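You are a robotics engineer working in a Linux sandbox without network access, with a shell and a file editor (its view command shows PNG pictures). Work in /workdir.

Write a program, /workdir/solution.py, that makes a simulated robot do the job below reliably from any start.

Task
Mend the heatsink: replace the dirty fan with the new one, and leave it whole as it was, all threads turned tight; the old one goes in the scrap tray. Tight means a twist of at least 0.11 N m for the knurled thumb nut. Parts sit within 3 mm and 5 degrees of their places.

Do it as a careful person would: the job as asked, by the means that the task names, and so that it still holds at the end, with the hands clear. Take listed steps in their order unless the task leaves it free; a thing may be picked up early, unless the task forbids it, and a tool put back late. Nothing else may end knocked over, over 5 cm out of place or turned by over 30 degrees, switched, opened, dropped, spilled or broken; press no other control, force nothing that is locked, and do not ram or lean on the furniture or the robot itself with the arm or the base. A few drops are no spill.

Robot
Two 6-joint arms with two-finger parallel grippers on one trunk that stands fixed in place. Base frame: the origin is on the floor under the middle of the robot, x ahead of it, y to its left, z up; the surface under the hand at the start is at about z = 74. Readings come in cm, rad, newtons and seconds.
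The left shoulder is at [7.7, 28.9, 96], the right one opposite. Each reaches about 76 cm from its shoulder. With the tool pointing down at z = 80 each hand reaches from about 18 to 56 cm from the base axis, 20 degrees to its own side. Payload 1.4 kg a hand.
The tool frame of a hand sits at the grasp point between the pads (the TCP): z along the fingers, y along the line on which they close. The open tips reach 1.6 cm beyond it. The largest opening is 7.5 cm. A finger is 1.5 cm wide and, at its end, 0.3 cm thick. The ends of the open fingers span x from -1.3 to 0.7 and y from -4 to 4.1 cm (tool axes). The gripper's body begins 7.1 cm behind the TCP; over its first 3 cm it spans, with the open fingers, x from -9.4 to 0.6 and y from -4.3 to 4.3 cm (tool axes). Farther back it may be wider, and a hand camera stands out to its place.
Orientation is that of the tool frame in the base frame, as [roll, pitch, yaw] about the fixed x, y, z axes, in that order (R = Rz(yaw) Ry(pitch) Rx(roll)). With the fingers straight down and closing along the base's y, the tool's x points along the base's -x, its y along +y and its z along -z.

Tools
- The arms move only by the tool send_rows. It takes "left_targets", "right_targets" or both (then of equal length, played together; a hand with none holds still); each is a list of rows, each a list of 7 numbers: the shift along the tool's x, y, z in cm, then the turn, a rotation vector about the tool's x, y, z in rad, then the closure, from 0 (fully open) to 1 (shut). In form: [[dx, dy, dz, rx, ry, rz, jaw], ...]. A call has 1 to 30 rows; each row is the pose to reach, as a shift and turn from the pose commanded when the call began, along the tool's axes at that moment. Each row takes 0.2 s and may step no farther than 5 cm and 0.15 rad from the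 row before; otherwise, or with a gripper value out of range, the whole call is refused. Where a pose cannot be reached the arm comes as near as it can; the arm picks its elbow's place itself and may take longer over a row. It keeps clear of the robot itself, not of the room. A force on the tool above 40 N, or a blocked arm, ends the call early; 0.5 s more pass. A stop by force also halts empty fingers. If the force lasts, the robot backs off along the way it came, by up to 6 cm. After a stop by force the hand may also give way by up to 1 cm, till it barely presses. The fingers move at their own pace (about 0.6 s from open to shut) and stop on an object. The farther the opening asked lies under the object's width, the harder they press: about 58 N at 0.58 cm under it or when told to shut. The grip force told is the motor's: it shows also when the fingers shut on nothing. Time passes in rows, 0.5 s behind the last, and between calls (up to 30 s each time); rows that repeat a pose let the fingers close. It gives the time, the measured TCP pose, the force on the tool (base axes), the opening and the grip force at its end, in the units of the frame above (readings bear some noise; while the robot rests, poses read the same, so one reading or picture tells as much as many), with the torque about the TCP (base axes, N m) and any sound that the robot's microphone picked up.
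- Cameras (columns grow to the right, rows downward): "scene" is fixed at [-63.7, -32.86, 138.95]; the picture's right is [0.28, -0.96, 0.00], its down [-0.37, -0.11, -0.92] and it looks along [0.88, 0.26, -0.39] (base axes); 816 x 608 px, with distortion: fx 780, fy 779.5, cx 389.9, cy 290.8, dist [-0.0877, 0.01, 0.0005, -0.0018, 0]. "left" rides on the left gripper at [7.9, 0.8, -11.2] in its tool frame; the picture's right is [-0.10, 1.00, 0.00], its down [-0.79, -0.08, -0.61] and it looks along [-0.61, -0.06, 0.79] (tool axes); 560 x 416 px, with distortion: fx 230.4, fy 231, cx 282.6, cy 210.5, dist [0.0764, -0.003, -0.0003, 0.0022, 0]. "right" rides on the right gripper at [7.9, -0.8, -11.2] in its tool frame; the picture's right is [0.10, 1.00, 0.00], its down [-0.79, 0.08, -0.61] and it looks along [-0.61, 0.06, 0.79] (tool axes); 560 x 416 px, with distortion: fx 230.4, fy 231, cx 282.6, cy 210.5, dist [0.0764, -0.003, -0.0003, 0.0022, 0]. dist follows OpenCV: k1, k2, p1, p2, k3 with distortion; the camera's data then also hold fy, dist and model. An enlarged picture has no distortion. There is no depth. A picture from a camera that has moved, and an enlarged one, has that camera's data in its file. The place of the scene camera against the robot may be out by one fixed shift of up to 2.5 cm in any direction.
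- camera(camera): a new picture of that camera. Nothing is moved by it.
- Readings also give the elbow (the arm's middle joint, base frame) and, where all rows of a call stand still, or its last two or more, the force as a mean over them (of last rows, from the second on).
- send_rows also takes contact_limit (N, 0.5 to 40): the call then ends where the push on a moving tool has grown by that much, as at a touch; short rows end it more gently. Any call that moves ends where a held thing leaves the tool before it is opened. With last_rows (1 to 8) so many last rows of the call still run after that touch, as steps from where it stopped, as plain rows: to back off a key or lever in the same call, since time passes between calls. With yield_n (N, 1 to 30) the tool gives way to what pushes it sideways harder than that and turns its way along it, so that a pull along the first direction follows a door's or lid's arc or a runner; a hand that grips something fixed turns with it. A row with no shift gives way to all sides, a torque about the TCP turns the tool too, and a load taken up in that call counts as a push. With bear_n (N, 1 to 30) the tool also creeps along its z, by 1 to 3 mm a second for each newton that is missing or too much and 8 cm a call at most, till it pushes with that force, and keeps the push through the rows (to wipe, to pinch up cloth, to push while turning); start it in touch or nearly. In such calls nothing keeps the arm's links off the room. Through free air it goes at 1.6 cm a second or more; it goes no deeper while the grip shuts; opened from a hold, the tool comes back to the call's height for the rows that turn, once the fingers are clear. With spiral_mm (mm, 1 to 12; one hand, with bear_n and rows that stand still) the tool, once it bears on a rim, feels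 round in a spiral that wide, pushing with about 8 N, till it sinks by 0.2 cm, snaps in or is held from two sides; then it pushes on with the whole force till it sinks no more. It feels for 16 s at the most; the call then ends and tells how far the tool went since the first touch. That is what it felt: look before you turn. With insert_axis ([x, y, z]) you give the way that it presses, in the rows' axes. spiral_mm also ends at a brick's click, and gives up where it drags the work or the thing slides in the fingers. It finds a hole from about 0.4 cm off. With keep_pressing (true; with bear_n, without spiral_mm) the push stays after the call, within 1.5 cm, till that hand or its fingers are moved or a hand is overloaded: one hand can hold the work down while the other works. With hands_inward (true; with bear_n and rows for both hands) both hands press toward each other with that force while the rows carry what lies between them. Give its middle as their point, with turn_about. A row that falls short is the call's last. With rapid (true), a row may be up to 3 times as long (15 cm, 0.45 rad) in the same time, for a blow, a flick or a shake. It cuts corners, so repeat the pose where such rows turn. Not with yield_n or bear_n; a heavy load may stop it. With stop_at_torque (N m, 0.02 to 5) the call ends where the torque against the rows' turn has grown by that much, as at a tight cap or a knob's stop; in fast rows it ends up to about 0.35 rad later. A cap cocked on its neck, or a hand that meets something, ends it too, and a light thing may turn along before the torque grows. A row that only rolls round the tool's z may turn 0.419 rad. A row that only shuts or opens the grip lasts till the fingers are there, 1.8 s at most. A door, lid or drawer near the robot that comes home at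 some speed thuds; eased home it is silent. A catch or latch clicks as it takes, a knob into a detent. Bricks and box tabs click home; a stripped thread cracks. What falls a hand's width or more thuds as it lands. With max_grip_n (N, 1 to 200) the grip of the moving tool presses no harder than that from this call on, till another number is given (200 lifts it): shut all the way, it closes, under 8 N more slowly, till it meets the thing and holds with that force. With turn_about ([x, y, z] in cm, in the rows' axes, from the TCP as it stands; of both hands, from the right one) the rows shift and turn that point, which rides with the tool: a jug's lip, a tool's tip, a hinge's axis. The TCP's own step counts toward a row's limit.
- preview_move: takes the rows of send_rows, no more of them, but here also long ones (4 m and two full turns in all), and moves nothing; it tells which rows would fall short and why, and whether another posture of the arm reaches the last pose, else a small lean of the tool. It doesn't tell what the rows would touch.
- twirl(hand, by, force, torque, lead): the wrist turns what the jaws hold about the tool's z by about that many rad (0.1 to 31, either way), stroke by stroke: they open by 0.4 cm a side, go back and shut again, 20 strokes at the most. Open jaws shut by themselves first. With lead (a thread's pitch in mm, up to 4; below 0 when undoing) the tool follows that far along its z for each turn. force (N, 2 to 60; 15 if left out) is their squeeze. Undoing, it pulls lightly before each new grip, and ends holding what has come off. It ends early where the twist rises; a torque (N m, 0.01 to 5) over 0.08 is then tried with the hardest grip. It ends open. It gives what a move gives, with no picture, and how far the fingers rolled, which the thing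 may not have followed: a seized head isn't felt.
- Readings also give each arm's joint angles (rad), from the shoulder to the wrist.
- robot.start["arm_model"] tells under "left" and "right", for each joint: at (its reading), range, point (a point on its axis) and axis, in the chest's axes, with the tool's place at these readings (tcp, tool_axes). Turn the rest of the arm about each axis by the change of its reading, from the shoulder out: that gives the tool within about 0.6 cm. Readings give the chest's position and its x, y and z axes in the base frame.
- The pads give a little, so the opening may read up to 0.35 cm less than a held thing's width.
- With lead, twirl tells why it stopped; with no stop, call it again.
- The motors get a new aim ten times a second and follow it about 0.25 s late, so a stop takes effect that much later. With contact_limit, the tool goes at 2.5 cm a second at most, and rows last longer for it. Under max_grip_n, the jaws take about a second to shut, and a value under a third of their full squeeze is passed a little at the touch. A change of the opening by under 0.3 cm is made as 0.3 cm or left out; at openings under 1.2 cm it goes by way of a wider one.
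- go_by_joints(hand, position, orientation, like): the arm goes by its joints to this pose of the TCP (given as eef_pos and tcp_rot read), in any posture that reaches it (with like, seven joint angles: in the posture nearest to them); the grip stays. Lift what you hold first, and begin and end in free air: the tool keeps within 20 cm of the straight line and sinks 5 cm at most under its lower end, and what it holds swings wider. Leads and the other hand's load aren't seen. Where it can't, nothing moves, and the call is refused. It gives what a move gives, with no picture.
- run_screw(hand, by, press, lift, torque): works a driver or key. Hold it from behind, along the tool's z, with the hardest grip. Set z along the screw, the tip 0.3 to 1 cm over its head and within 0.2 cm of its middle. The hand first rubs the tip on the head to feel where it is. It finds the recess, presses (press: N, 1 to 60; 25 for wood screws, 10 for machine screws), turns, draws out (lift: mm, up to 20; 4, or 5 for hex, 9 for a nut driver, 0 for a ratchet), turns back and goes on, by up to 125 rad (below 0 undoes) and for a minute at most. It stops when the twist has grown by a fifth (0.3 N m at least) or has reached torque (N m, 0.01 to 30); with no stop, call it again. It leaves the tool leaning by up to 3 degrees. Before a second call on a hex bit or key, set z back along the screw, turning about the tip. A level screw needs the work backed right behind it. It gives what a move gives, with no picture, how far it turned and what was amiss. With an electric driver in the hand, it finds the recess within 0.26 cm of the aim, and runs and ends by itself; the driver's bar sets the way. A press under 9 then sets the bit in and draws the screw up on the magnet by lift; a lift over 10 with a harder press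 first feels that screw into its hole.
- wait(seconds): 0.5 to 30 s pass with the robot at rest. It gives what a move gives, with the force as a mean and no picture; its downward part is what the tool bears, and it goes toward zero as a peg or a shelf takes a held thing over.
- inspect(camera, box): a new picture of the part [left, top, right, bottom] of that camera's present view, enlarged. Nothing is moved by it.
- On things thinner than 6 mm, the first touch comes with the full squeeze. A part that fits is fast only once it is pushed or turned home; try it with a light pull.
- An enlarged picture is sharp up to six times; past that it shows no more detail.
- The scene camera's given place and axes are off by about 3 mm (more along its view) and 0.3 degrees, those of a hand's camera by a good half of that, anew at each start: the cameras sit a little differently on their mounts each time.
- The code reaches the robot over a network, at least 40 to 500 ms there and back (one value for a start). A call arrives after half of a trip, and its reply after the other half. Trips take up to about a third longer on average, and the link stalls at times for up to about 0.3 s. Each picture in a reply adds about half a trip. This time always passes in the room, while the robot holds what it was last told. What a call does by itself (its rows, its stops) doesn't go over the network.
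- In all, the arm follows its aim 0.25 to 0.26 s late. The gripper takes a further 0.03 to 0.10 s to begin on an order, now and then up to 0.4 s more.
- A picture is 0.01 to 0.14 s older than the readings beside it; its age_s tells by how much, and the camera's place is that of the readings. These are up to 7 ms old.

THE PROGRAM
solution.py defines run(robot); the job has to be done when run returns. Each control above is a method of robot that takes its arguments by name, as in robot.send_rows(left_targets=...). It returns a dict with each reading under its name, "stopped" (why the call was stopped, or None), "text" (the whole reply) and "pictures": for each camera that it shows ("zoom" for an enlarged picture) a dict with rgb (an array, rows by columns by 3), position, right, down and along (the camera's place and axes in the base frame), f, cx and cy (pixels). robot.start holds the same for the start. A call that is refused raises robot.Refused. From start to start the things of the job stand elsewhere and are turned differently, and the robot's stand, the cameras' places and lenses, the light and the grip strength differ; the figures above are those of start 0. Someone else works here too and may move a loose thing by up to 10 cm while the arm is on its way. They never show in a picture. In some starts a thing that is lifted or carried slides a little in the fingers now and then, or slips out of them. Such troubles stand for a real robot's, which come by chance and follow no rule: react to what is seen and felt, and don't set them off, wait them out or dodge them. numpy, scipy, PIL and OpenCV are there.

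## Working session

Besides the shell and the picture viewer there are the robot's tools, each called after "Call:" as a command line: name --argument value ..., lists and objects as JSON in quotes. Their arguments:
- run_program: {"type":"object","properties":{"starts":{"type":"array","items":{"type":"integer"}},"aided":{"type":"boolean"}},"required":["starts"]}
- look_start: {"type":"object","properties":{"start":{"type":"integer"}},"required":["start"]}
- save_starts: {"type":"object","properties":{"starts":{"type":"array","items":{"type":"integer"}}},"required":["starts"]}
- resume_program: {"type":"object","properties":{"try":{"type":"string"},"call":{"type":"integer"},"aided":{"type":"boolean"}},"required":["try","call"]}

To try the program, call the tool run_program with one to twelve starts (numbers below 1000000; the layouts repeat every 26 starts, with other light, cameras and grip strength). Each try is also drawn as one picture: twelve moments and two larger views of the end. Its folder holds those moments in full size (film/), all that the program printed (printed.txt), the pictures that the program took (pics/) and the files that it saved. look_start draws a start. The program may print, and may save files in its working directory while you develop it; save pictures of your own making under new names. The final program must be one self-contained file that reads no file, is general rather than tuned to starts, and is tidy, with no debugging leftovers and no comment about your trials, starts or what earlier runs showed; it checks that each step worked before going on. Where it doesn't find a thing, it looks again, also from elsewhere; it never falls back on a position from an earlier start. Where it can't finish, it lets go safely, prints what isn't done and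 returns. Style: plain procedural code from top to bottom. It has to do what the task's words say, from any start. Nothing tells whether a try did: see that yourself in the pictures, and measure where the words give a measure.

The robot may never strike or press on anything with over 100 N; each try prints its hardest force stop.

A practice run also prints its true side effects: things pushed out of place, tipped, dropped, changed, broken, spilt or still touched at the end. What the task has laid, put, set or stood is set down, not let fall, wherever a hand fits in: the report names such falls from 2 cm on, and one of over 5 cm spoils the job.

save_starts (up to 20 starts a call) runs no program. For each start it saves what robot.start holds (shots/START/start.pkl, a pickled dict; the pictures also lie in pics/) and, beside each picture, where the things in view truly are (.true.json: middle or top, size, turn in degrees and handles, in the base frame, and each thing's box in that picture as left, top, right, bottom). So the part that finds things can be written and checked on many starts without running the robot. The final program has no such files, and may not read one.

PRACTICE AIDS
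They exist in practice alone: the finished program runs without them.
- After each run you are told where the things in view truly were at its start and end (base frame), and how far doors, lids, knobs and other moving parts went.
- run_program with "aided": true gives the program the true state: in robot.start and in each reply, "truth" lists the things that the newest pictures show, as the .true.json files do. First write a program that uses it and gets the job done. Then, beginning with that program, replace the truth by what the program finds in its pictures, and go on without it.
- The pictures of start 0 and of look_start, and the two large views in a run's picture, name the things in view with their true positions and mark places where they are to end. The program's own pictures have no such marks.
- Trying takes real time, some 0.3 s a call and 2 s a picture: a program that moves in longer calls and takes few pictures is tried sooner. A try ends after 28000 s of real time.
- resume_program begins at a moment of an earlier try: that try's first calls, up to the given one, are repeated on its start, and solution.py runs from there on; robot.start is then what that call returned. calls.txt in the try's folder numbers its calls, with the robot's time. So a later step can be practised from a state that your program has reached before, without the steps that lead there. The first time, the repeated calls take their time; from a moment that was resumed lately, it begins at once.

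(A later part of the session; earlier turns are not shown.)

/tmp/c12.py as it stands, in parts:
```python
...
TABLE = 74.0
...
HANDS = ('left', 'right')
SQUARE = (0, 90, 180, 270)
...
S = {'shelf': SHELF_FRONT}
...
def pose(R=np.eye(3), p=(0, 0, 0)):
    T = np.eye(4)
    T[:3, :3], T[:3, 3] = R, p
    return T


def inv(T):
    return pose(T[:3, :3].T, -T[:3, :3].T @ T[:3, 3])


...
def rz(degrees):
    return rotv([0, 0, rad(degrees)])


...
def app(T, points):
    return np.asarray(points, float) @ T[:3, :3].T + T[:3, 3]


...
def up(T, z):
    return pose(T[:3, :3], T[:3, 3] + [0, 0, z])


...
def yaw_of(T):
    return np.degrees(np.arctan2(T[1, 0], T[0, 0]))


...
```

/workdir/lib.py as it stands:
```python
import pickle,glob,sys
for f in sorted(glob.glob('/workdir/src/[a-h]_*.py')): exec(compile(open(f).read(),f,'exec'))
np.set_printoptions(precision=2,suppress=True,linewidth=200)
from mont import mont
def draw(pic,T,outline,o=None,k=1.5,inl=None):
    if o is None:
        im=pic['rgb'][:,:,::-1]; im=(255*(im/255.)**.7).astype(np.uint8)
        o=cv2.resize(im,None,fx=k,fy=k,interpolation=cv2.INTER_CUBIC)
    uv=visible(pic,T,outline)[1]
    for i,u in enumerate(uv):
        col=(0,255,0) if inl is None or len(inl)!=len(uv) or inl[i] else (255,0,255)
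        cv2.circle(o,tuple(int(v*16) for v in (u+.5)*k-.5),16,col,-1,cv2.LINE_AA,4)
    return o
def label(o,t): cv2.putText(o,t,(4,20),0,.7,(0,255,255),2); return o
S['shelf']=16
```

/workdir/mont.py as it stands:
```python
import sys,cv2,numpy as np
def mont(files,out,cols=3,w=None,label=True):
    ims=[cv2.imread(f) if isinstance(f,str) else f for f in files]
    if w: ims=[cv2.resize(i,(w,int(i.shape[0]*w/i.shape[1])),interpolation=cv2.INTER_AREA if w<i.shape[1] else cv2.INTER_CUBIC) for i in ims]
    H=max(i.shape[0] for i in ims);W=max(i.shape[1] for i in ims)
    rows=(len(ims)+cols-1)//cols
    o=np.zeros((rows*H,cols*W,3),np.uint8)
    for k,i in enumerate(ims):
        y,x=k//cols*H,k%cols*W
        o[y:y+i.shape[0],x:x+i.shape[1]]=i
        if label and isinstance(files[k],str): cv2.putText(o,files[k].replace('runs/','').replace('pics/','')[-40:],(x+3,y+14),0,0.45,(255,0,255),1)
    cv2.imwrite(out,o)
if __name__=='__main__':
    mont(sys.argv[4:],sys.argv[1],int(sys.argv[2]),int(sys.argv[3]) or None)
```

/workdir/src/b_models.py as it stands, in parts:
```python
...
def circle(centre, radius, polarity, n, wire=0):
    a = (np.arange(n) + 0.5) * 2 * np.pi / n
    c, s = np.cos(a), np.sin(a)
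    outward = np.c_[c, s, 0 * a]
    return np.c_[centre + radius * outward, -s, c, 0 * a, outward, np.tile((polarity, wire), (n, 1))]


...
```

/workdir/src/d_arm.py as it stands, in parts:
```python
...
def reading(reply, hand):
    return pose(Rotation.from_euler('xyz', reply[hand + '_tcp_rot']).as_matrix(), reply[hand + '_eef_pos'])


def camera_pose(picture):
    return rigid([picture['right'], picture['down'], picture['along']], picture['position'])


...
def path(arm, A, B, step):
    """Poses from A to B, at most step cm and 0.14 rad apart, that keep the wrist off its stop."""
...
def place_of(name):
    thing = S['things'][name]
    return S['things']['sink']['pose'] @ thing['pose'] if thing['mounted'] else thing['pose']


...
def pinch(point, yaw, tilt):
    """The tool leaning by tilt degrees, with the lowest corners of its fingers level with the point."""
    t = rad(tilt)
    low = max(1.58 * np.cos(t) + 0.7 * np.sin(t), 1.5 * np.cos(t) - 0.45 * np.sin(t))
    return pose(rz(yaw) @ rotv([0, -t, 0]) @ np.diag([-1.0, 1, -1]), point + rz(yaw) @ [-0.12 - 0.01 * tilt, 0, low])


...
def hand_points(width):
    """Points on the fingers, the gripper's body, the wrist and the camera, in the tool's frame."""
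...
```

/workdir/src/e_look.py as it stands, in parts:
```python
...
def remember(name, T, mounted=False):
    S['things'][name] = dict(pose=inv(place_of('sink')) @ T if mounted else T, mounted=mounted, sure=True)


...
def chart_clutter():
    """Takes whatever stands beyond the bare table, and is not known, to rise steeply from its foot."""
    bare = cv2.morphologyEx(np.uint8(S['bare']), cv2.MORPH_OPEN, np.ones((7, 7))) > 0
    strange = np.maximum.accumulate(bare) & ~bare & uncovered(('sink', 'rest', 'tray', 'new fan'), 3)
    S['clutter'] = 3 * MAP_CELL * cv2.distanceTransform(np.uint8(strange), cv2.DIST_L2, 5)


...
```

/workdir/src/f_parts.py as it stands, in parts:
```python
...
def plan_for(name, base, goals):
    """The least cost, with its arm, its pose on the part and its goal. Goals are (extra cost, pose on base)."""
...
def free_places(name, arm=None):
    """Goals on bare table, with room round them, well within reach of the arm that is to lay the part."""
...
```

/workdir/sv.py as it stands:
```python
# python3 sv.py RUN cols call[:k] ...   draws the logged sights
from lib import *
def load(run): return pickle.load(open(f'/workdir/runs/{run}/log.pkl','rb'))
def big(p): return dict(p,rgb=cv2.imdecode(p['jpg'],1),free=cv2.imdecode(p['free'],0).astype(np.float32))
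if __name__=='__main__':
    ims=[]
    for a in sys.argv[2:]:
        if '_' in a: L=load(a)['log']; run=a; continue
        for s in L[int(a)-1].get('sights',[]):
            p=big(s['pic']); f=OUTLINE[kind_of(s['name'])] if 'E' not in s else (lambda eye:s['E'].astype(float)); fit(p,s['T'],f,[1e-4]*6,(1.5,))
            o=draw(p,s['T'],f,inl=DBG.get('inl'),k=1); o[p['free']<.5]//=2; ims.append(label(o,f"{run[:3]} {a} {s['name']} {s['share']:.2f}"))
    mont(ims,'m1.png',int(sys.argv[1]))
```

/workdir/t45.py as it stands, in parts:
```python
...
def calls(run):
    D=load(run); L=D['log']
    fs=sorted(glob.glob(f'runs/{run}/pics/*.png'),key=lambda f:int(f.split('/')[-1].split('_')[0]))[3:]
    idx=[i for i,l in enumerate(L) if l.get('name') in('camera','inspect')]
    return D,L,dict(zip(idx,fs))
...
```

```bash
cd /workdir; cat > t60.py <<'E'
# maps of bare table, clutter and the lay-down places
from lib import *
import json,re,os
def leaflet(start):
    for s in (start%26,):
        for f in glob.glob(f'shots/{s}/pics/000_*.true.json'):
            for t in json.load(open(f))['things']:
                if t['name']=='leaflet': return t
runs={}
for d in sorted(glob.glob('runs/0[5-8]*_start*')):
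    cks=sorted(glob.glob(d+'/ck*.pkl'),key=lambda f:int(re.findall(r'ck(\d+)',f)[0]))
    if len(cks)>=7: runs[int(d.split('start')[1])%26]=(d,cks[6])
print(sorted(runs), 398%26)
ims=[]
def px(p): return (int((34-p[1])/.5*2.4),int((76-p[0])/.5*2.4))
for lay_,(d,ck) in sorted(runs.items()):
    S.clear(); S.update(pickle.load(open(ck,'rb')))
    if 'clutter' not in S: chart_clutter()
    S.setdefault('shelf',16)
    im=np.zeros(S['bare'].shape+(3,),np.uint8); im[S['bare']]=(150,150,150); c=S['clutter']>0
    im[c]=np.c_[np.zeros(c.sum()),np.zeros(c.sum()),np.minimum(255,90+8*S['clutter'][c])]
    im=cv2.resize(np.ascontiguousarray(im[::-1,::-1]),None,fx=2.4,fy=2.4,interpolation=0)
    t=leaflet(lay_)
    if t:
        cs=[np.array(t['centre'])+rz(t['yaw'])@[a*t['size'][0]/2,b*t['size'][1]/2,0] for a,b in((1,1),(1,-1),(-1,-1),(-1,1))]
        cv2.polylines(im,[np.array([px(c) for c in cs])],True,(0,255,255))
    pl=free_places('new fan')[::8]
    for i,(cost,T) in list(enumerate(pl))[::-1]:
        if cost<8: cv2.circle(im,px(T[:3,3]),3 if i else 6,(0,int(255-25*cost),0),-1)
    ims.append(label(im,'%d %s'%(lay_,d[5:8])))
mont(ims,'m1.png',6)
E
python3 t60.py
```

```text
[0, 1, 2, 3, 4, 5, 6, 7, 8, 9, 10, 11, 12, 13, 14, 15, 16, 17, 20, 21, 22, 23, 24, 25] 8
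```

View /workdir/m1.png

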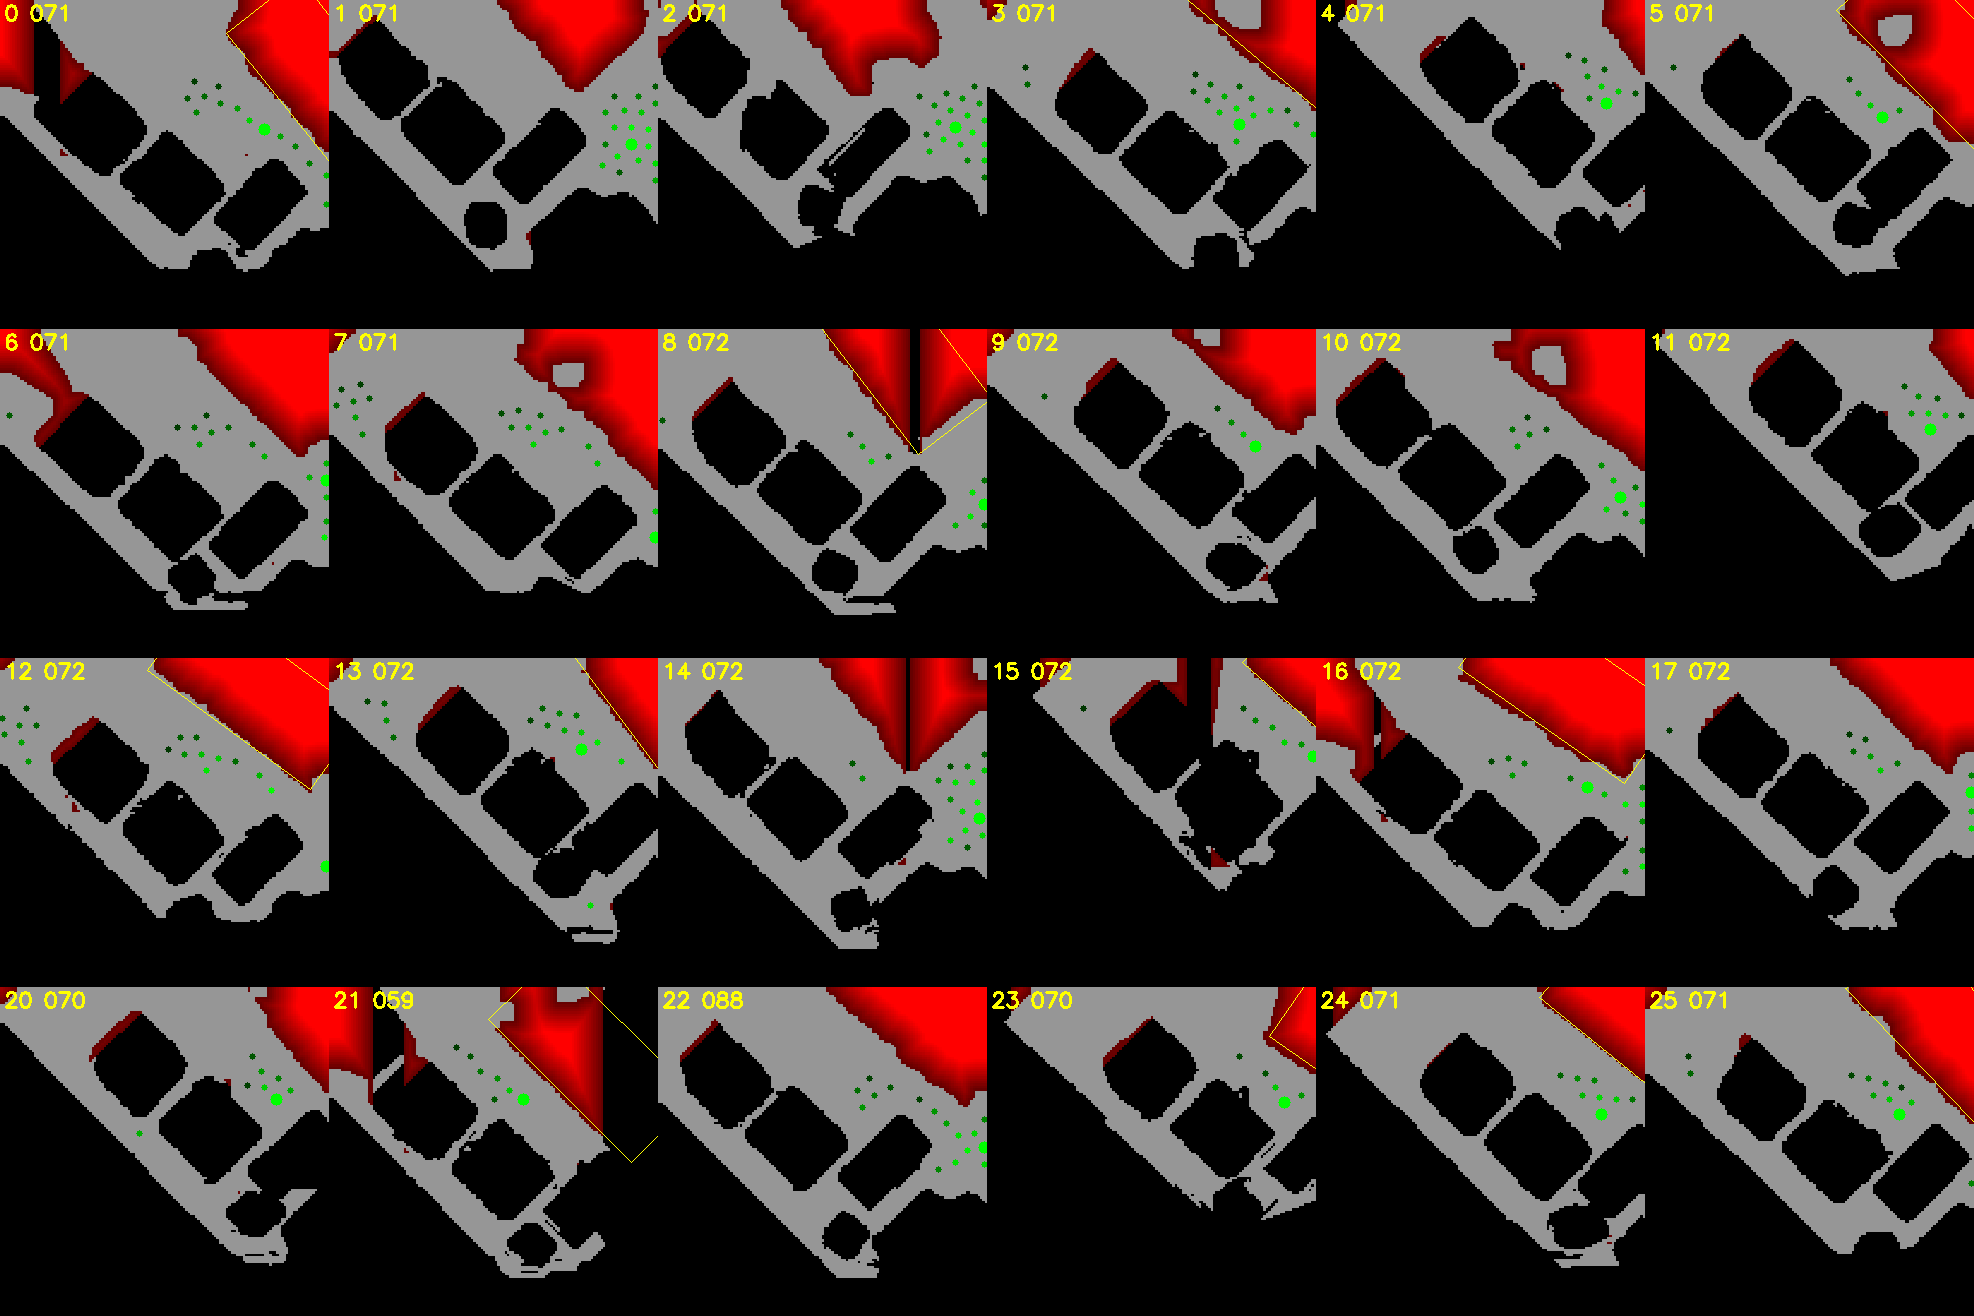

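```bash
cd /workdir; cat > t61.py <<'E'
from t41 import *
run='089_start398'
S.update(pickle.load(open(sorted(glob.glob('runs/072_start372/ck*.pkl'))[0],'rb')))
for l in open(f'runs/{run}/calls.txt'):
    w=l.split()
    if not w[0].isdigit() or not 325<=int(w[0])<=432: continue
    n=int(w[0]); fs=glob.glob(f'runs/{run}/pics/{n:03d}_*.json')
    s=''
    if fs and w[3]=='inspect':
        p=json.load(open(fs[0])); T=camera_pose(p)@inv(S['right']['given'])
        s='%s tcp %s z-axis %s x-axis %s'%(p.get('camera',''),T[:3,3].round(0),T[:3,2],T[:3,0])
    print(l.strip(),s)
E
python3 t61.py; cat runs/089_start398/pics/390_*.json | head -c 600
```

```text
325 662.3 s send_rows 
326 663.4 s send_rows 
327 663.5 s inspect  tcp [42.  2. 86.] z-axis [ 0.1   0.11 -0.99] x-axis [-0.66 -0.73 -0.15]
328 665.6 s send_rows 
329 672.3 s send_rows 
330 673.3 s send_rows 
331 680.2 s send_rows 
332 680.3 s inspect 
333 681.6 s wait 
334 683.4 s send_rows 
335 685.1 s send_rows 
336 691.5 s send_rows 
337 698.3 s send_rows 
338 699.1 s send_rows 
339 699.3 s inspect  tcp [ 40. -19.  80.] z-axis [ 0.1   0.1  -0.99] x-axis [-0.67 -0.73 -0.14]
340 703.1 s inspect  tcp [ 40. -19.  80.] z-axis [ 0.1   0.1  -0.99] x-axis [-0.67 -0.73 -0.14]
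341 714.0 s send_rows 
342 720.7 s send_rows 
343 721.5 s send_rows 
344 728.1 s send_rows 
345 728.2 s inspect 
346 730.7 s send_rows 
347 730.8 s inspect 
348 732.3 s send_rows 
349 733.3 s send_rows 
350 734.1 s send_rows 
351 735.7 s send_rows 
352 739.8 s send_rows 
353 742.8 s send_rows 
354 749.4 s send_rows 
355 750.6 s send_rows 
356 750.7 s inspect 
357 754.2 s send_rows 
358 755.2 s send_rows 
359 757.1 s send_rows 
360 757.1 s inspect  tcp [41.  2. 87.] z-axis [ 0.07 -0.11 -0.99] x-axis [-0.58  0.81 -0.13]
361 758.8 s send_rows 
362 761.2 s send_rows 
363 761.3 s inspect  tcp [53. 17. 80.] z-axis [ 0.1  -0.12 -0.99] x-axis [-0.58  0.8  -0.15]
364 766.3 s send_rows 
365 766.4 s inspect 
366 768.7 s send_rows 
367 768.8 s inspect 
368 770.3 s send_rows 
369 771.3 s send_rows 
370 772.4 s send_rows 
371 773.2 s send_rows 
372 774.8 s send_rows 
373 777.6 s send_rows 
374 778.6 s send_rows 
375 785.2 s send_rows 
376 786.0 s send_rows 
377 786.1 s inspect 
378 786.4 s inspect  tcp [25. -3. 81.] z-axis [ 0.06  0.13 -0.99] x-axis [-0.38 -0.91 -0.15]
379 788.0 s send_rows 
380 788.1 s inspect 
381 789.4 s wait 
382 791.2 s send_rows 
383 792.5 s send_rows 
384 796.8 s send_rows 
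385 797.9 s wait 
386 799.7 s send_rows 
387 800.7 s send_rows 
388 801.5 s go_by_joints 
389 805.1 s send_rows 
390 805.2 s inspect 
391 808.7 s send_rows 
392 809.7 s send_rows 
393 811.5 s send_rows 
394 811.6 s inspect  tcp [19. -5. 77.] z-axis [-0.16  0.09 -0.98] x-axis [-0.92  0.35  0.18]
395 813.5 s send_rows 
396 817.1 s send_rows 
397 817.2 s inspect 
398 819.5 s send_rows 
399 819.6 s inspect 
400 821.1 s send_rows 
401 822.1 s send_rows 
402 823.0 s send_rows 
403 824.6 s send_rows 
404 827.2 s send_rows 
405 828.4 s send_rows 
406 835.0 s send_rows 
407 835.8 s send_rows 
408 836.0 s inspect  tcp [ 47. -33.  79.] z-axis [-0.13  0.14 -0.98] x-axis [-0.74  0.65  0.19]
409 836.2 s inspect 
410 837.9 s send_rows 
411 838.0 s inspect  tcp [ 48. -34.  84.] z-axis [-0.01  0.   -1.  ] x-axis [-1.    0.03  0.01]
412 840.1 s send_rows 
413 840.2 s inspect  tcp [ 48. -33.  80.] z-axis [ 0.1   0.09 -0.99] x-axis [-0.66 -0.74 -0.13]
414 840.5 s inspect 
415 844.2 s send_rows 
416 844.3 s inspect 
417 844.5 s inspect 
418 845.6 s send_rows 
419 847.4 s send_rows 
420 847.5 s inspect 
421 847.9 s inspect 
422 851.2 s send_rows 
423 856.0 s send_rows 
424 856.1 s inspect 
425 858.5 s send_rows 
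426 858.7 s inspect  tcp [42.  3. 89.] z-axis [ 0.12 -0.07 -0.99] x-axis [-0.74  0.66 -0.13]
427 860.2 s send_rows 
428 861.3 s send_rows 
429 862.3 s send_rows 
430 863.3 s send_rows 
431 864.3 s send_rows 
432 865.1 s send_rows cat: 'runs/089_start398/pics/390_*.json': No such file or directory
```

```bash
cd /workdir; ls runs/089_start398/pics | grep png | sed -n '1,400p' | tr '\n' ' ' | tail -c 1500; cat mk.sh; sh mk.sh; wc -l solution.py
```

```text
.png 325_zoom.png 327_zoom.png 328_zoom.png 335_zoom.png 339_zoom.png 340_zoom.png 344_zoom.png 349_zoom.png 350_zoom.png 352_zoom.png 353_zoom.png 360_zoom.png 363_zoom.png 364_zoom.png 368_zoom.png 372_zoom.png 378_zoom.png 385_zoom.png 386_zoom.png 392_zoom.png 394_zoom.png 404_zoom.png 408_zoom.png 411_zoom.png 413_zoom.png 415_zoom.png 426_zoom.png 427_zoom.png 429_zoom.png 439_zoom.png 443_zoom.png 446_zoom.png 448_zoom.png 458_zoom.png 459_zoom.png 461_zoom.png 463_zoom.png 464_zoom.png 466_zoom.png 467_zoom.png 470_zoom.png 471_zoom.png 474_zoom.png 476_zoom.png 488_zoom.png 489_zoom.png 491_zoom.png 497_zoom.png 498_zoom.png 500_zoom.png 501_zoom.png 504_zoom.png 505_zoom.png 508_zoom.png 510_zoom.png 519_zoom.png 520_zoom.png 522_zoom.png 529_zoom.png 530_zoom.png 532_zoom.png 533_zoom.png 536_zoom.png 537_zoom.png 540_zoom.png 542_zoom.png 550_zoom.png 552_zoom.png 555_zoom.png 559_zoom.png 562_zoom.png 565_zoom.png 572_zoom.png 574_zoom.png 577_zoom.png 584_zoom.png 587_zoom.png 590_zoom.png 593_zoom.png 596_zoom.png 599_zoom.png 608_zoom.png 610_zoom.png 618_zoom.png 629_zoom.png 638_zoom.png 645_zoom.png 655_zoom.png 664_zoom.png 673_zoom.png 684_zoom.png 694_zoom.png 704_zoom.png 716_zoom.png 718_zoom.png 728_zoom.png 735_zoom.png 744_zoom.png 753_zoom.png 902_zoom.png 926_zoom.png 928_zoom.png 939_zoom.png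 940_zoom.png 942_zoom.png 948_zoom.png 950_zoom.png 952_zoom.png 957_zoom.png 959_zoom.png 969_zoom.png 976_zoom.png 983_zoom.png 991_zoom.png 998_zoom.png cat src/[a-h]_*.py src/z_dev.py > solution.py; python3 -c "import solution"
2003 solution.py
```

Call:
run_program --starts '[398]'

```text
start 398: the program ran to its end; ended at 2022 s after 1296 calls; force stops 0; side effects: none; picture: runs/090_start398/film.png
truly, at the start (base frame, cm): new fan middle [25.4, -2.7, 75.2], turned -25.0 degrees; dust filter middle [41.7, 2.1, 82.6], turned -135.0 degrees; wire guard middle [41.7, 2.1, 83.4], turned -135.0 degrees; knurled thumb nut middle [41.7, 5.7, 84.1], turned -135.0 degrees; knurled thumb nut middle [41.7, -1.4, 84.1], turned -135.0 degrees; dirty fan middle [41.7, 2.1, 81.0], turned -135.0 degrees; cool scrap top [53.4, 16.6, 74.4], turned -135.0 degrees; brown parts box lid flap middle [24.0, -20.5, 74.1], turned to 0.0 degrees (shut 90.0, open 0.0); ribbed parts rest middle [37.1, -15.9, 74.6], turned -135.0 degrees; copper heatsink middle [41.7, 2.1, 78.9], turned -135.0 degrees; brown parts box left lid wing middle [10.2, -19.3, 74.1], turned to 0.0 degrees (shut 90.0, open 0.0); brown parts box lid middle [17.5, -27.0, 74.1], turned to 0.0 degrees (shut 90.0, open 0.0); scrap tray middle [53.4, 16.6, 75.7], turned -135.0 degrees; brown parts box right lid wing middle [25.3, -34.3, 74.1], turned to 0.0 degrees (shut 90.0, open 0.0); brown parts box back wall middle [10.6, -33.9, 74.1], turned to -0.0 degrees (shut 90.0, open 0.0); brown parts box right back ear middle [18.9, -42.2, 74.1], turned to 0.0 degrees (shut 90.0, open 0.0)
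truly, at the end (base frame, cm): new fan middle [41.8, 2.1, 81.0], turned -135.0 degrees; dust filter middle [41.8, 2.1, 82.6], turned -135.0 degrees; wire guard middle [41.7, 2.2, 83.4], turned -135.0 degrees; knurled thumb nut middle [41.7, 5.7, 84.1], turned 147.0 degrees; knurled thumb nut middle [41.7, -1.4, 84.1], turned -177.0 degrees; dirty fan middle [53.1, 16.8, 75.6], turned -135.0 degrees; cool scrap top [53.4, 16.6, 74.4], turned -135.0 degrees; brown parts box right lid wing middle [25.3, -34.3, 74.1], turned to 0.0 degrees (shut 90.0, open 0.0); brown parts box right back ear middle [18.9, -42.2, 74.1], turned to 0.0 degrees (shut 90.0, open 0.0); brown parts box lid middle [17.5, -27.0, 74.1], turned to 0.0 degrees (shut 90.0, open 0.0); brown parts box lid flap middle [24.0, -20.5, 74.1], turned to 0.0 degrees (shut 90.0, open 0.0); brown parts box back wall middle [10.6, -33.9, 74.1], turned to -0.0 degrees (shut 90.0, open 0.0); leaflet middle [27.1, -64.6, 87.3], turned -135.0 degrees; brown parts box right side middle [11.7, -49.4, 74.1], turned to 0.0 degrees (shut 90.0, open 0.0); ribbed parts rest middle [37.1, -15.9, 74.6], turned -135.0 degrees; brown parts box middle [3.4, -41.1, 74.1], turned -45.0 degrees
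truly, parts that move: brown parts box lid flap turns from 90 (shut) to 0 (open) degrees: 0 at the start, 0 to 0 on the way, 0 at the end; brown parts box left lid wing turns from 90 (shut) to 0 (open) degrees: 0 at the start, 0 to 0 on the way, 0 at the end; brown parts box lid turns from 90 (shut) to 0 (open) degrees: 0 at the start, 0 to 0 on the way, 0 at the end; brown parts box right lid wing turns from 90 (shut) to 0 (open) degrees: 0 at the start, 0 to 0 on the way, 0 at the end; brown parts box back wall turns from 90 (shut) to 0 (open) degrees: -0 at the start, -0 to -0 on the way, -0 at the end; brown parts box right back ear turns from 90 (shut) to 0 (open) degrees: 0 at the start, 0 to 0 on the way, 0 at the end; brown parts box right side turns from 90 (shut) to 0 (open) degrees: 0 at the start, 0 to 0 on the way, 0 at the end; door lever turns from 0 (shut) to 40 (open) degrees: -0 at the start, -0 to -0 on the way, -0 at the end
```

```bash
cd /workdir; md5sum solution.py old/final_ctx16b.py; cat runs/090_start398/printed.txt; grep -n "STEP\|MISHAP\|plan\|twist\|CRASH\|END" runs/090_start398/notes.txt | cut -c1-230
```

```text
dd92e9c28b76d4d03bce3828b822a6de  solution.py
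41f0f8c382b23700a6ea1f0b0c515338  old/final_ctx16b.py
1:[0] STEP find the things 0 0
8:[20] STEP take off the first nut 27 None
33:[127]   plan first nut 0.29 left tilt 13 turn -42 goal [29.5  5.5 74. ] 90
36:[134] STEP take off the second nut 311 None
57:[244]   plan second nut 0.08 right tilt 13 turn 3 goal [ 45.5 -10.5  74. ] 135
60:[251] STEP lay the guard aside 596 None
61:[251]   plan guard 0.23 right tilt 7 turn 12 goal [0. 4. 1.] 0
62:[251]   plan guard 0.23 right tilt 7 turn 12 goal [0. 4. 1.] 0
69:[277] STEP lay the filter aside 623 None
70:[277]   plan filter 0.58 right tilt 7 turn -64 goal [ 0.  -4.   1.2] -90
71:[277]   plan filter 0.58 right tilt 7 turn -64 goal [ 0.  -4.   1.2] -90
78:[299] STEP scrap the dirty fan 651 None
79:[299]   plan dirty fan 0.38 left tilt 7 turn -29 goal [0.  0.  0.4] 0
86:[325] STEP mount the new fan 685 None
89:[329]   plan new fan 0.91 right tilt 7 turn -87 goal [0.  0.  5.8] 0
90:[329]   plan new fan 0.91 right tilt 7 turn -87 goal [0.  0.  5.8] 0
100:[360] STEP mount the filter 727 None
101:[360]   plan filter 0.58 right tilt 7 turn 2 goal [0.  0.  8.3] 0
102:[360]   plan filter 0.58 right tilt 7 turn 2 goal [0.  0.  8.3] 0
112:[387] STEP mount the guard 759 None
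113:[387]   plan guard 0.24 right tilt 7 turn 2 goal [0. 0. 9.] 0
114:[387]   plan guard 0.24 right tilt 7 turn 2 goal [0. 0. 9.] 0
124:[417] STEP tighten the first nut 791 None
125:[417]   plan first nut 0.56 right tilt 12 turn 0 goal [2.5  2.5  9.15] 45
149:[696]   twist 0.03 True 2 3 2 3 4 3 5 4 6 5 5 5 6 6 6 4 5 8 8 11 13 13 15 16 16 19
150:[698] STEP tighten the second nut 1274 1252.80
151:[698]   plan second nut 0.36 right tilt 12 turn 5 goal [-2.5  -2.5   9.15] 90
178:[1289]   twist 0.04 True 3 5 5 4 4 4 4 4 6 5 4 3 4 6 4 3 3 4 4 7 2 5 5 5 6 6 5 2 5 3 2 2 3 2 3 5 2 2 1 2 0 3 2 4 2 3 2 0 2 1 1 0 2 2 2 3 0 2 0 1 1 3 3 0 2 1 4 4 3 4 4 7 4 4 4 2 5 6 3 4 6 6 6 6 9 8 10 11 15 14 16 19 18 21
179:[1296] END 2493.41 57.98
```

View /workdir/runs/090_start398/film.png

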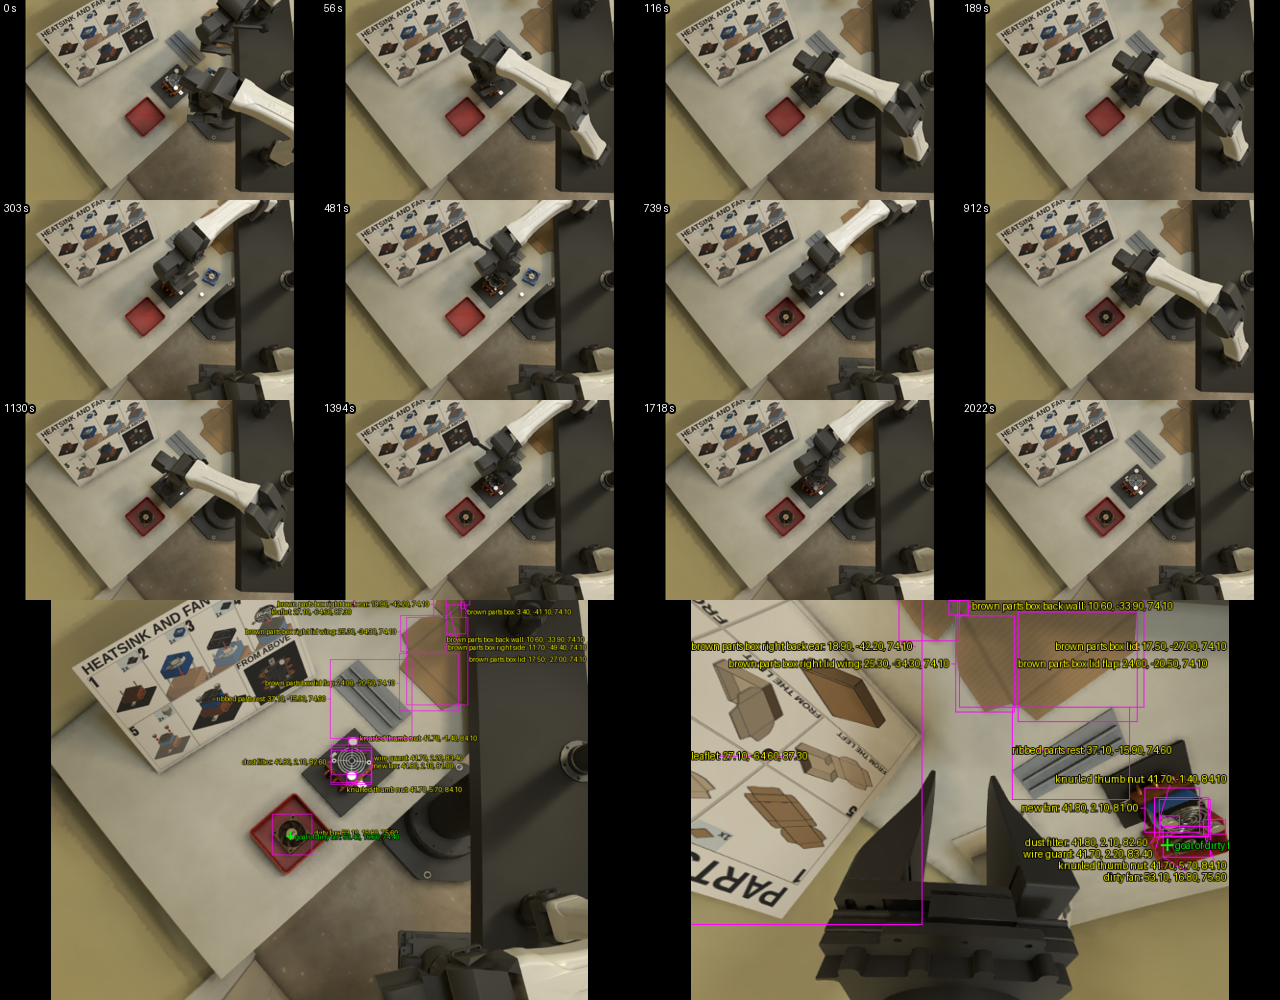

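```bash
cd /workdir; cp old/final_ctx16b.py solution.py; md5sum solution.py; python3 - <<'E'
import json
p=json.load(open('runs/089_start398/pics/429_zoom.json')); print({k:v for k,v in p.items()})
E
cat > t61.py <<'E'
from t41 import *
run='089_start398'
S.update(pickle.load(open(sorted(glob.glob('runs/090_start398/ck*.pkl'))[0],'rb')))
calls=[l.split() for l in open(f'runs/{run}/calls.txt') if l.split()[0].isdigit()]
ins=[c for c in calls if c[3] in('inspect','camera')]
pics=sorted(int(f.split('/')[-1].split('_')[0]) for f in glob.glob(f'runs/{run}/pics/*_zoom.png'))
print(len(ins),len(pics))
for c,n in zip(ins,pics):
    if 325<=int(c[0])<=432:
        p=json.load(open(f'runs/{run}/pics/{n:03d}_zoom.json')); T=camera_pose(p)@inv(S['right']['given'])
        print('call',c[0],c[1],'pic',n,'tcp',T[:3,3].round(0),'z',T[:3,2],'x',T[:3,0])
E
python3 t61.py
```

```text
41f0f8c382b23700a6ea1f0b0c515338  solution.py
{'position': [34.02, 8.25, 98.97], 'right': [0.5938, 0.8037, 0.0385], 'down': [0.5415, -0.4346, 0.7197], 'along': [0.5951, -0.4064, -0.6933], 'f': 490.0, 'cx': 303.9, 'cy': 422.8, 'age_s': 0.033}
190 184
call 327 663.5 pic 404 tcp [ 48. -33.  79.] z [-0.11  0.13 -0.99] x [-0.74  0.65  0.17]
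call 332 680.3 pic 408 tcp [ 47. -33.  79.] z [-0.13  0.14 -0.98] x [-0.74  0.65  0.19]
call 339 699.3 pic 411 tcp [ 48. -34.  84.] z [-0.01  0.01 -1.  ] x [-1.    0.03  0.01]
call 340 703.1 pic 413 tcp [ 48. -34.  80.] z [ 0.1   0.09 -0.99] x [-0.66 -0.74 -0.13]
call 345 728.2 pic 415 tcp [ 48. -33.  78.] z [ 0.1   0.09 -0.99] x [-0.66 -0.74 -0.14]
call 347 730.8 pic 426 tcp [42.  3. 89.] z [ 0.12 -0.07 -0.99] x [-0.74  0.66 -0.14]
call 356 750.7 pic 427 tcp [42.  3. 89.] z [ 0.12 -0.07 -0.99] x [-0.74  0.66 -0.14]
call 360 757.1 pic 429 tcp [42.  3. 89.] z [ 0.14 -0.06 -0.99] x [-0.73  0.67 -0.14]
call 363 761.3 pic 439 tcp [ 44. -34.  80.] z [ 0.11 -0.1  -0.99] x [-0.74  0.66 -0.15]
call 365 766.4 pic 443 tcp [ 44. -34.  79.] z [ 0.1  -0.1  -0.99] x [-0.74  0.66 -0.14]
call 367 768.8 pic 446 tcp [ 44. -34.  80.] z [ 0.1   0.09 -0.99] x [-0.66 -0.74 -0.14]
call 377 786.1 pic 448 tcp [ 44. -34.  78.] z [ 0.11  0.09 -0.99] x [-0.66 -0.74 -0.14]
call 378 786.4 pic 458 tcp [42.  2. 88.] z [ 0.08  0.1  -0.99] x [-0.66 -0.74 -0.13]
call 380 788.1 pic 459 tcp [42.  2. 88.] z [ 0.08  0.1  -0.99] x [-0.66 -0.74 -0.13]
call 390 805.2 pic 461 tcp [42.  2. 87.] z [ 0.09  0.11 -0.99] x [-0.66 -0.74 -0.14]
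call 394 811.6 pic 463 tcp [42.  2. 86.] z [ 0.09  0.11 -0.99] x [-0.66 -0.74 -0.14]
call 397 817.2 pic 464 tcp [42.  2. 86.] z [ 0.09  0.11 -0.99] x [-0.66 -0.74 -0.14]
call 399 819.6 pic 466 tcp [42.  2. 83.] z [ 0.1   0.12 -0.99] x [-0.66 -0.74 -0.15]
call 408 836.0 pic 467 tcp [42.  2. 83.] z [ 0.1   0.12 -0.99] x [-0.66 -0.74 -0.15]
call 409 836.2 pic 470 tcp [42.  2. 85.] z [ 0.09  0.11 -0.99] x [-0.66 -0.74 -0.14]
call 411 838.0 pic 471 tcp [42.  2. 85.] z [ 0.09  0.11 -0.99] x [-0.66 -0.74 -0.14]
call 413 840.2 pic 474 tcp [ 40. -19.  81.] z [ 0.11  0.09 -0.99] x [-0.66 -0.74 -0.14]
call 414 840.5 pic 476 tcp [ 40. -19.  78.] z [ 0.11  0.1  -0.99] x [-0.66 -0.74 -0.15]
call 416 844.3 pic 488 tcp [42.  2. 87.] z [ 0.1   0.12 -0.99] x [-0.66 -0.73 -0.16]
call 417 844.5 pic 489 tcp [42.  2. 87.] z [ 0.1   0.12 -0.99] x [-0.66 -0.73 -0.16]
call 420 847.5 pic 491 tcp [42.  2. 87.] z [ 0.1   0.12 -0.99] x [-0.66 -0.73 -0.16]
call 421 847.9 pic 497 tcp [42.  2. 85.] z [ 0.11  0.11 -0.99] x [-0.66 -0.74 -0.15]
call 424 856.1 pic 498 tcp [42.  2. 85.] z [ 0.11  0.11 -0.99] x [-0.66 -0.74 -0.15]
call 426 858.7 pic 500 tcp [42.  2. 85.] z [ 0.11  0.11 -0.99] x [-0.66 -0.74 -0.15]
```

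```bash
cd /workdir; cat > t62.py <<'E'
# clearance between the hand and the true leaflets for the planned lay-down of the new fan
from lib import *
import json,re,os
def leaflets(lay_):
    out={}
    for s in (lay_,lay_+26):
        for f in glob.glob(f'shots/{s}/pics/000_*.true.json'):
            for t in json.load(open(f))['things']:
                if t['name']=='leaflet': out[tuple(np.round(np.array(t['centre'])/5))]=t
    return list(out.values())
def board(t):
    R=rz(t['yaw']); c=np.array([*t['centre'][:2],TABLE]); a,b,h=t['size']
    s=1 if (R@[0,1,0])@(c-[30,0,TABLE])>0 else -1
    front=[c+R@[u,s*(-b/2+13.4*w),h*w] for u in np.linspace(-a/2,a/2,43) for w in np.linspace(0,1,28)]
    back=[c+R@[u,s*(b/2-(b-13.4)*w),h*w] for u in np.linspace(-a/2,a/2,43) for w in np.linspace(0,1,28)]
    return np.array(front+back)
from scipy.spatial import cKDTree
runs={}
for d in sorted(glob.glob('runs/0[5-9]*_start*')):
    cks=sorted(glob.glob(d+'/ck*.pkl'),key=lambda f:int(re.findall(r'ck(\d+)',f)[0]))
    if len(cks)>=7: runs[int(d.split('start')[1])%26]=(d,cks[6])
if len(sys.argv)>1: exec(open(sys.argv[1]).read())
for lay_,(d,ck) in sorted(runs.items()):
    L=[t for t in leaflets(lay_)]
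    if not L: continue
    S.clear(); S.update(pickle.load(open(ck,'rb')))
    chart_clutter(); S.setdefault('shelf',16)
    for h in HANDS: S[h]['barred']=[]
    tree=cKDTree(np.vstack([board(t) for t in L])); pts=hand_points(7.5); out=[]
    for held in (False,True):
        name='new fan'
        if held:
            arm=S['right']; arm['load']=name; arm['held']=inv(pinch(np.array([0,0,.9]),0,8))
            remember(name,place_of('sink')@pose(p=(0,0,11)))
        goals=[(cost+abs(yaw_of(inv(place_of('sink'))@T))/15,T) for cost,T in free_places(name)]
        p=plan_for(name,None,goals)
        if len(p)<2: out.append('none'); continue
        _,arm,grasp,goal=p; T=goal@grasp
        at=tree.query(app(T,pts))[0].min()
        start=place_of(name)@grasp
        way=min(tree.query(app(up(X,max(0,start[2,3]+1-X[2,3])),pts))[0].min() for X in path(arm,start,T,1.5))
        arm['load']=None; remember(name,goal)
        q=plan_for(name,'sink',[(20*(a!=0),pose(rz(a),(0,0,5.8))) for a in SQUARE])
        again=tree.query(app(goal@q[2],pts))[0].min() if len(q)>1 else -1
        out.append('%s %5.1f at (%2.0f,%3.0f) clear %4.1f way %4.1f regrasp %4.1f cost %4.1f'%(arm['name'][0],p[0],*goal[:2,3],at,way,again,q[0]))
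    print('%2d'%lay_,len(L),' | '.join(out),flush=True)
E
timeout 550 python3 t62.py
```

```text
 0 1 r  13.4 at (49,-21) clear  2.0 way  2.4 regrasp  2.3 cost  1.1 | r   0.2 at (49,-21) clear  2.6 way  8.0 regrasp  2.6 cost  0.4
 3 1 r   7.2 at (52,-22) clear  5.9 way  6.2 regrasp  4.8 cost  0.7 | r   0.3 at (50,-18) clear  9.0 way 13.9 regrasp  9.0 cost  0.4
 5 1 r   0.5 at (52,-16) clear  4.9 way  5.2 regrasp  4.9 cost  0.4 | r   0.2 at (52,-16) clear  4.9 way 10.2 regrasp  4.9 cost  0.4
 8 1 r   0.6 at (49,-33) clear  1.0 way  0.2 regrasp  1.0 cost  0.5 | r   0.4 at (49,-33) clear  1.0 way  0.4 regrasp  1.0 cost  0.5
12 1 l   6.9 at (54, 28) clear 22.6 way 22.2 regrasp 24.0 cost  0.4 | r   0.5 at (32,-34) clear  9.0 way 14.0 regrasp  9.0 cost  0.5
13 1 r   0.8 at (57,-18) clear  6.6 way  6.8 regrasp  6.6 cost  0.7 | r   1.7 at (54,-27) clear  1.5 way  6.9 regrasp  1.5 cost  0.5
15 1 r   0.7 at (56,-34) clear  1.4 way  1.8 regrasp  1.4 cost  0.6 | r   0.4 at (56,-34) clear  1.4 way  6.7 regrasp  1.4 cost  0.6
16 1 r   3.8 at (46,-34) clear  0.7 way  0.6 regrasp  1.0 cost  0.5 | r   0.3 at (49,-22) clear  1.6 way  6.9 regrasp  1.6 cost  0.4
21 1 r  16.6 at (52, -6) clear  2.9 way  3.3 regrasp  2.9 cost  1.2 | r   9.0 at (52, -6) clear  2.5 way  7.9 regrasp  2.9 cost  1.2
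23 1 r   0.6 at (52,-28) clear  5.7 way  5.9 regrasp  5.7 cost  0.6 | r   0.3 at (52,-28) clear  5.7 way 10.9 regrasp  5.7 cost  0.6
24 1 r   1.7 at (50,-26) clear  6.3 way  6.8 regrasp  6.8 cost  0.5 | r   0.3 at (50,-26) clear  6.8 way 12.0 regrasp  6.8 cost  0.5
25 1 r   7.6 at (35,-34) clear  6.0 way  6.4 regrasp  6.9 cost  0.6 | r   0.3 at (50,-19) clear  6.0 way 11.1 regrasp  6.0 cost  0.4
```

```bash
cd /workdir; cat > t63.py <<'E'
# least clearance between hand and leaflet in the logged runs, by step
exec(open('t62.py').read().split('runs={}')[0])
pts=hand_points(7.5)
for d in sorted(glob.glob('runs/0[5-9]*_start*')):
    lay_=int(d.split('start')[1])%26; L=leaflets(lay_)
    if not L or not os.path.exists(d+'/log.pkl') or d[5:8] not in('059','068','071','072','088','090'): continue
    tree=cKDTree(np.vstack([board(t) for t in L]))
    log=pickle.load(open(d+'/log.pkl','rb'))['log']
    steps=[(int(m[0]),m[1]) for m in re.findall(r'\[(\d+)\] STEP (.*?) \d+ ',open(d+'/notes.txt').read())]
    best={}
    for i,l in enumerate(log):
        if 'left_eef_pos' not in l['r'] or l['name']!='send_rows': continue
        st=[s for n,s in steps if n<=i][-1]
        for h in HANDS:
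            if h+'_targets' in l['kw']:
                T=reading(l['r'],h); c=tree.query(app(T,pts))[0].min()
                best[st]=min(best.get(st,(99,)),(c,*T[:3,3]))
    print(d[5:],lay_,'; '.join('%s %.1f (%.0f,%.0f,%.0f)'%(s,*v) for s,v in best.items() if v[0]<4),flush=True)
E
timeout 550 python3 t63.py
```

```text
059_start333 21 take off the second nut 3.7 (48,-10,77); lay the filter aside 3.7 (37,-22,77); mount the filter 3.8 (37,-22,77); tighten the second nut 3.3 (48,-10,77)
059_start335 23 
059_start336 24 
059_start337 25 
059_start338 0 
059_start341 3 
068_start343 5 
068_start346 8 take off the second nut 0.3 (50,-29,76); lay the guard aside 0.3 (50,-29,78); tighten the second nut 0.2 (51,-29,77)
068_start350 12 
068_start351 13 
071_start362 24 
071_start363 25 
071_start364 0 
071_start367 3 
071_start369 5 take off the second nut 2.5 (40,-34,76); lay the guard aside 3.4 (40,-34,79); tighten the second nut 1.0 (40,-33,77)
072_start372 8 take off the second nut 0.1 (50,-29,76); lay the guard aside 0.5 (49,-29,78); tighten the second nut 0.1 (50,-29,76)
072_start376 12 take off the second nut 2.3 (43,-32,76); lay the guard aside 3.5 (43,-32,79); tighten the second nut 3.2 (43,-32,77)
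072_start377 13 
072_start379 15 
072_start380 16 
090_start398 8 
```

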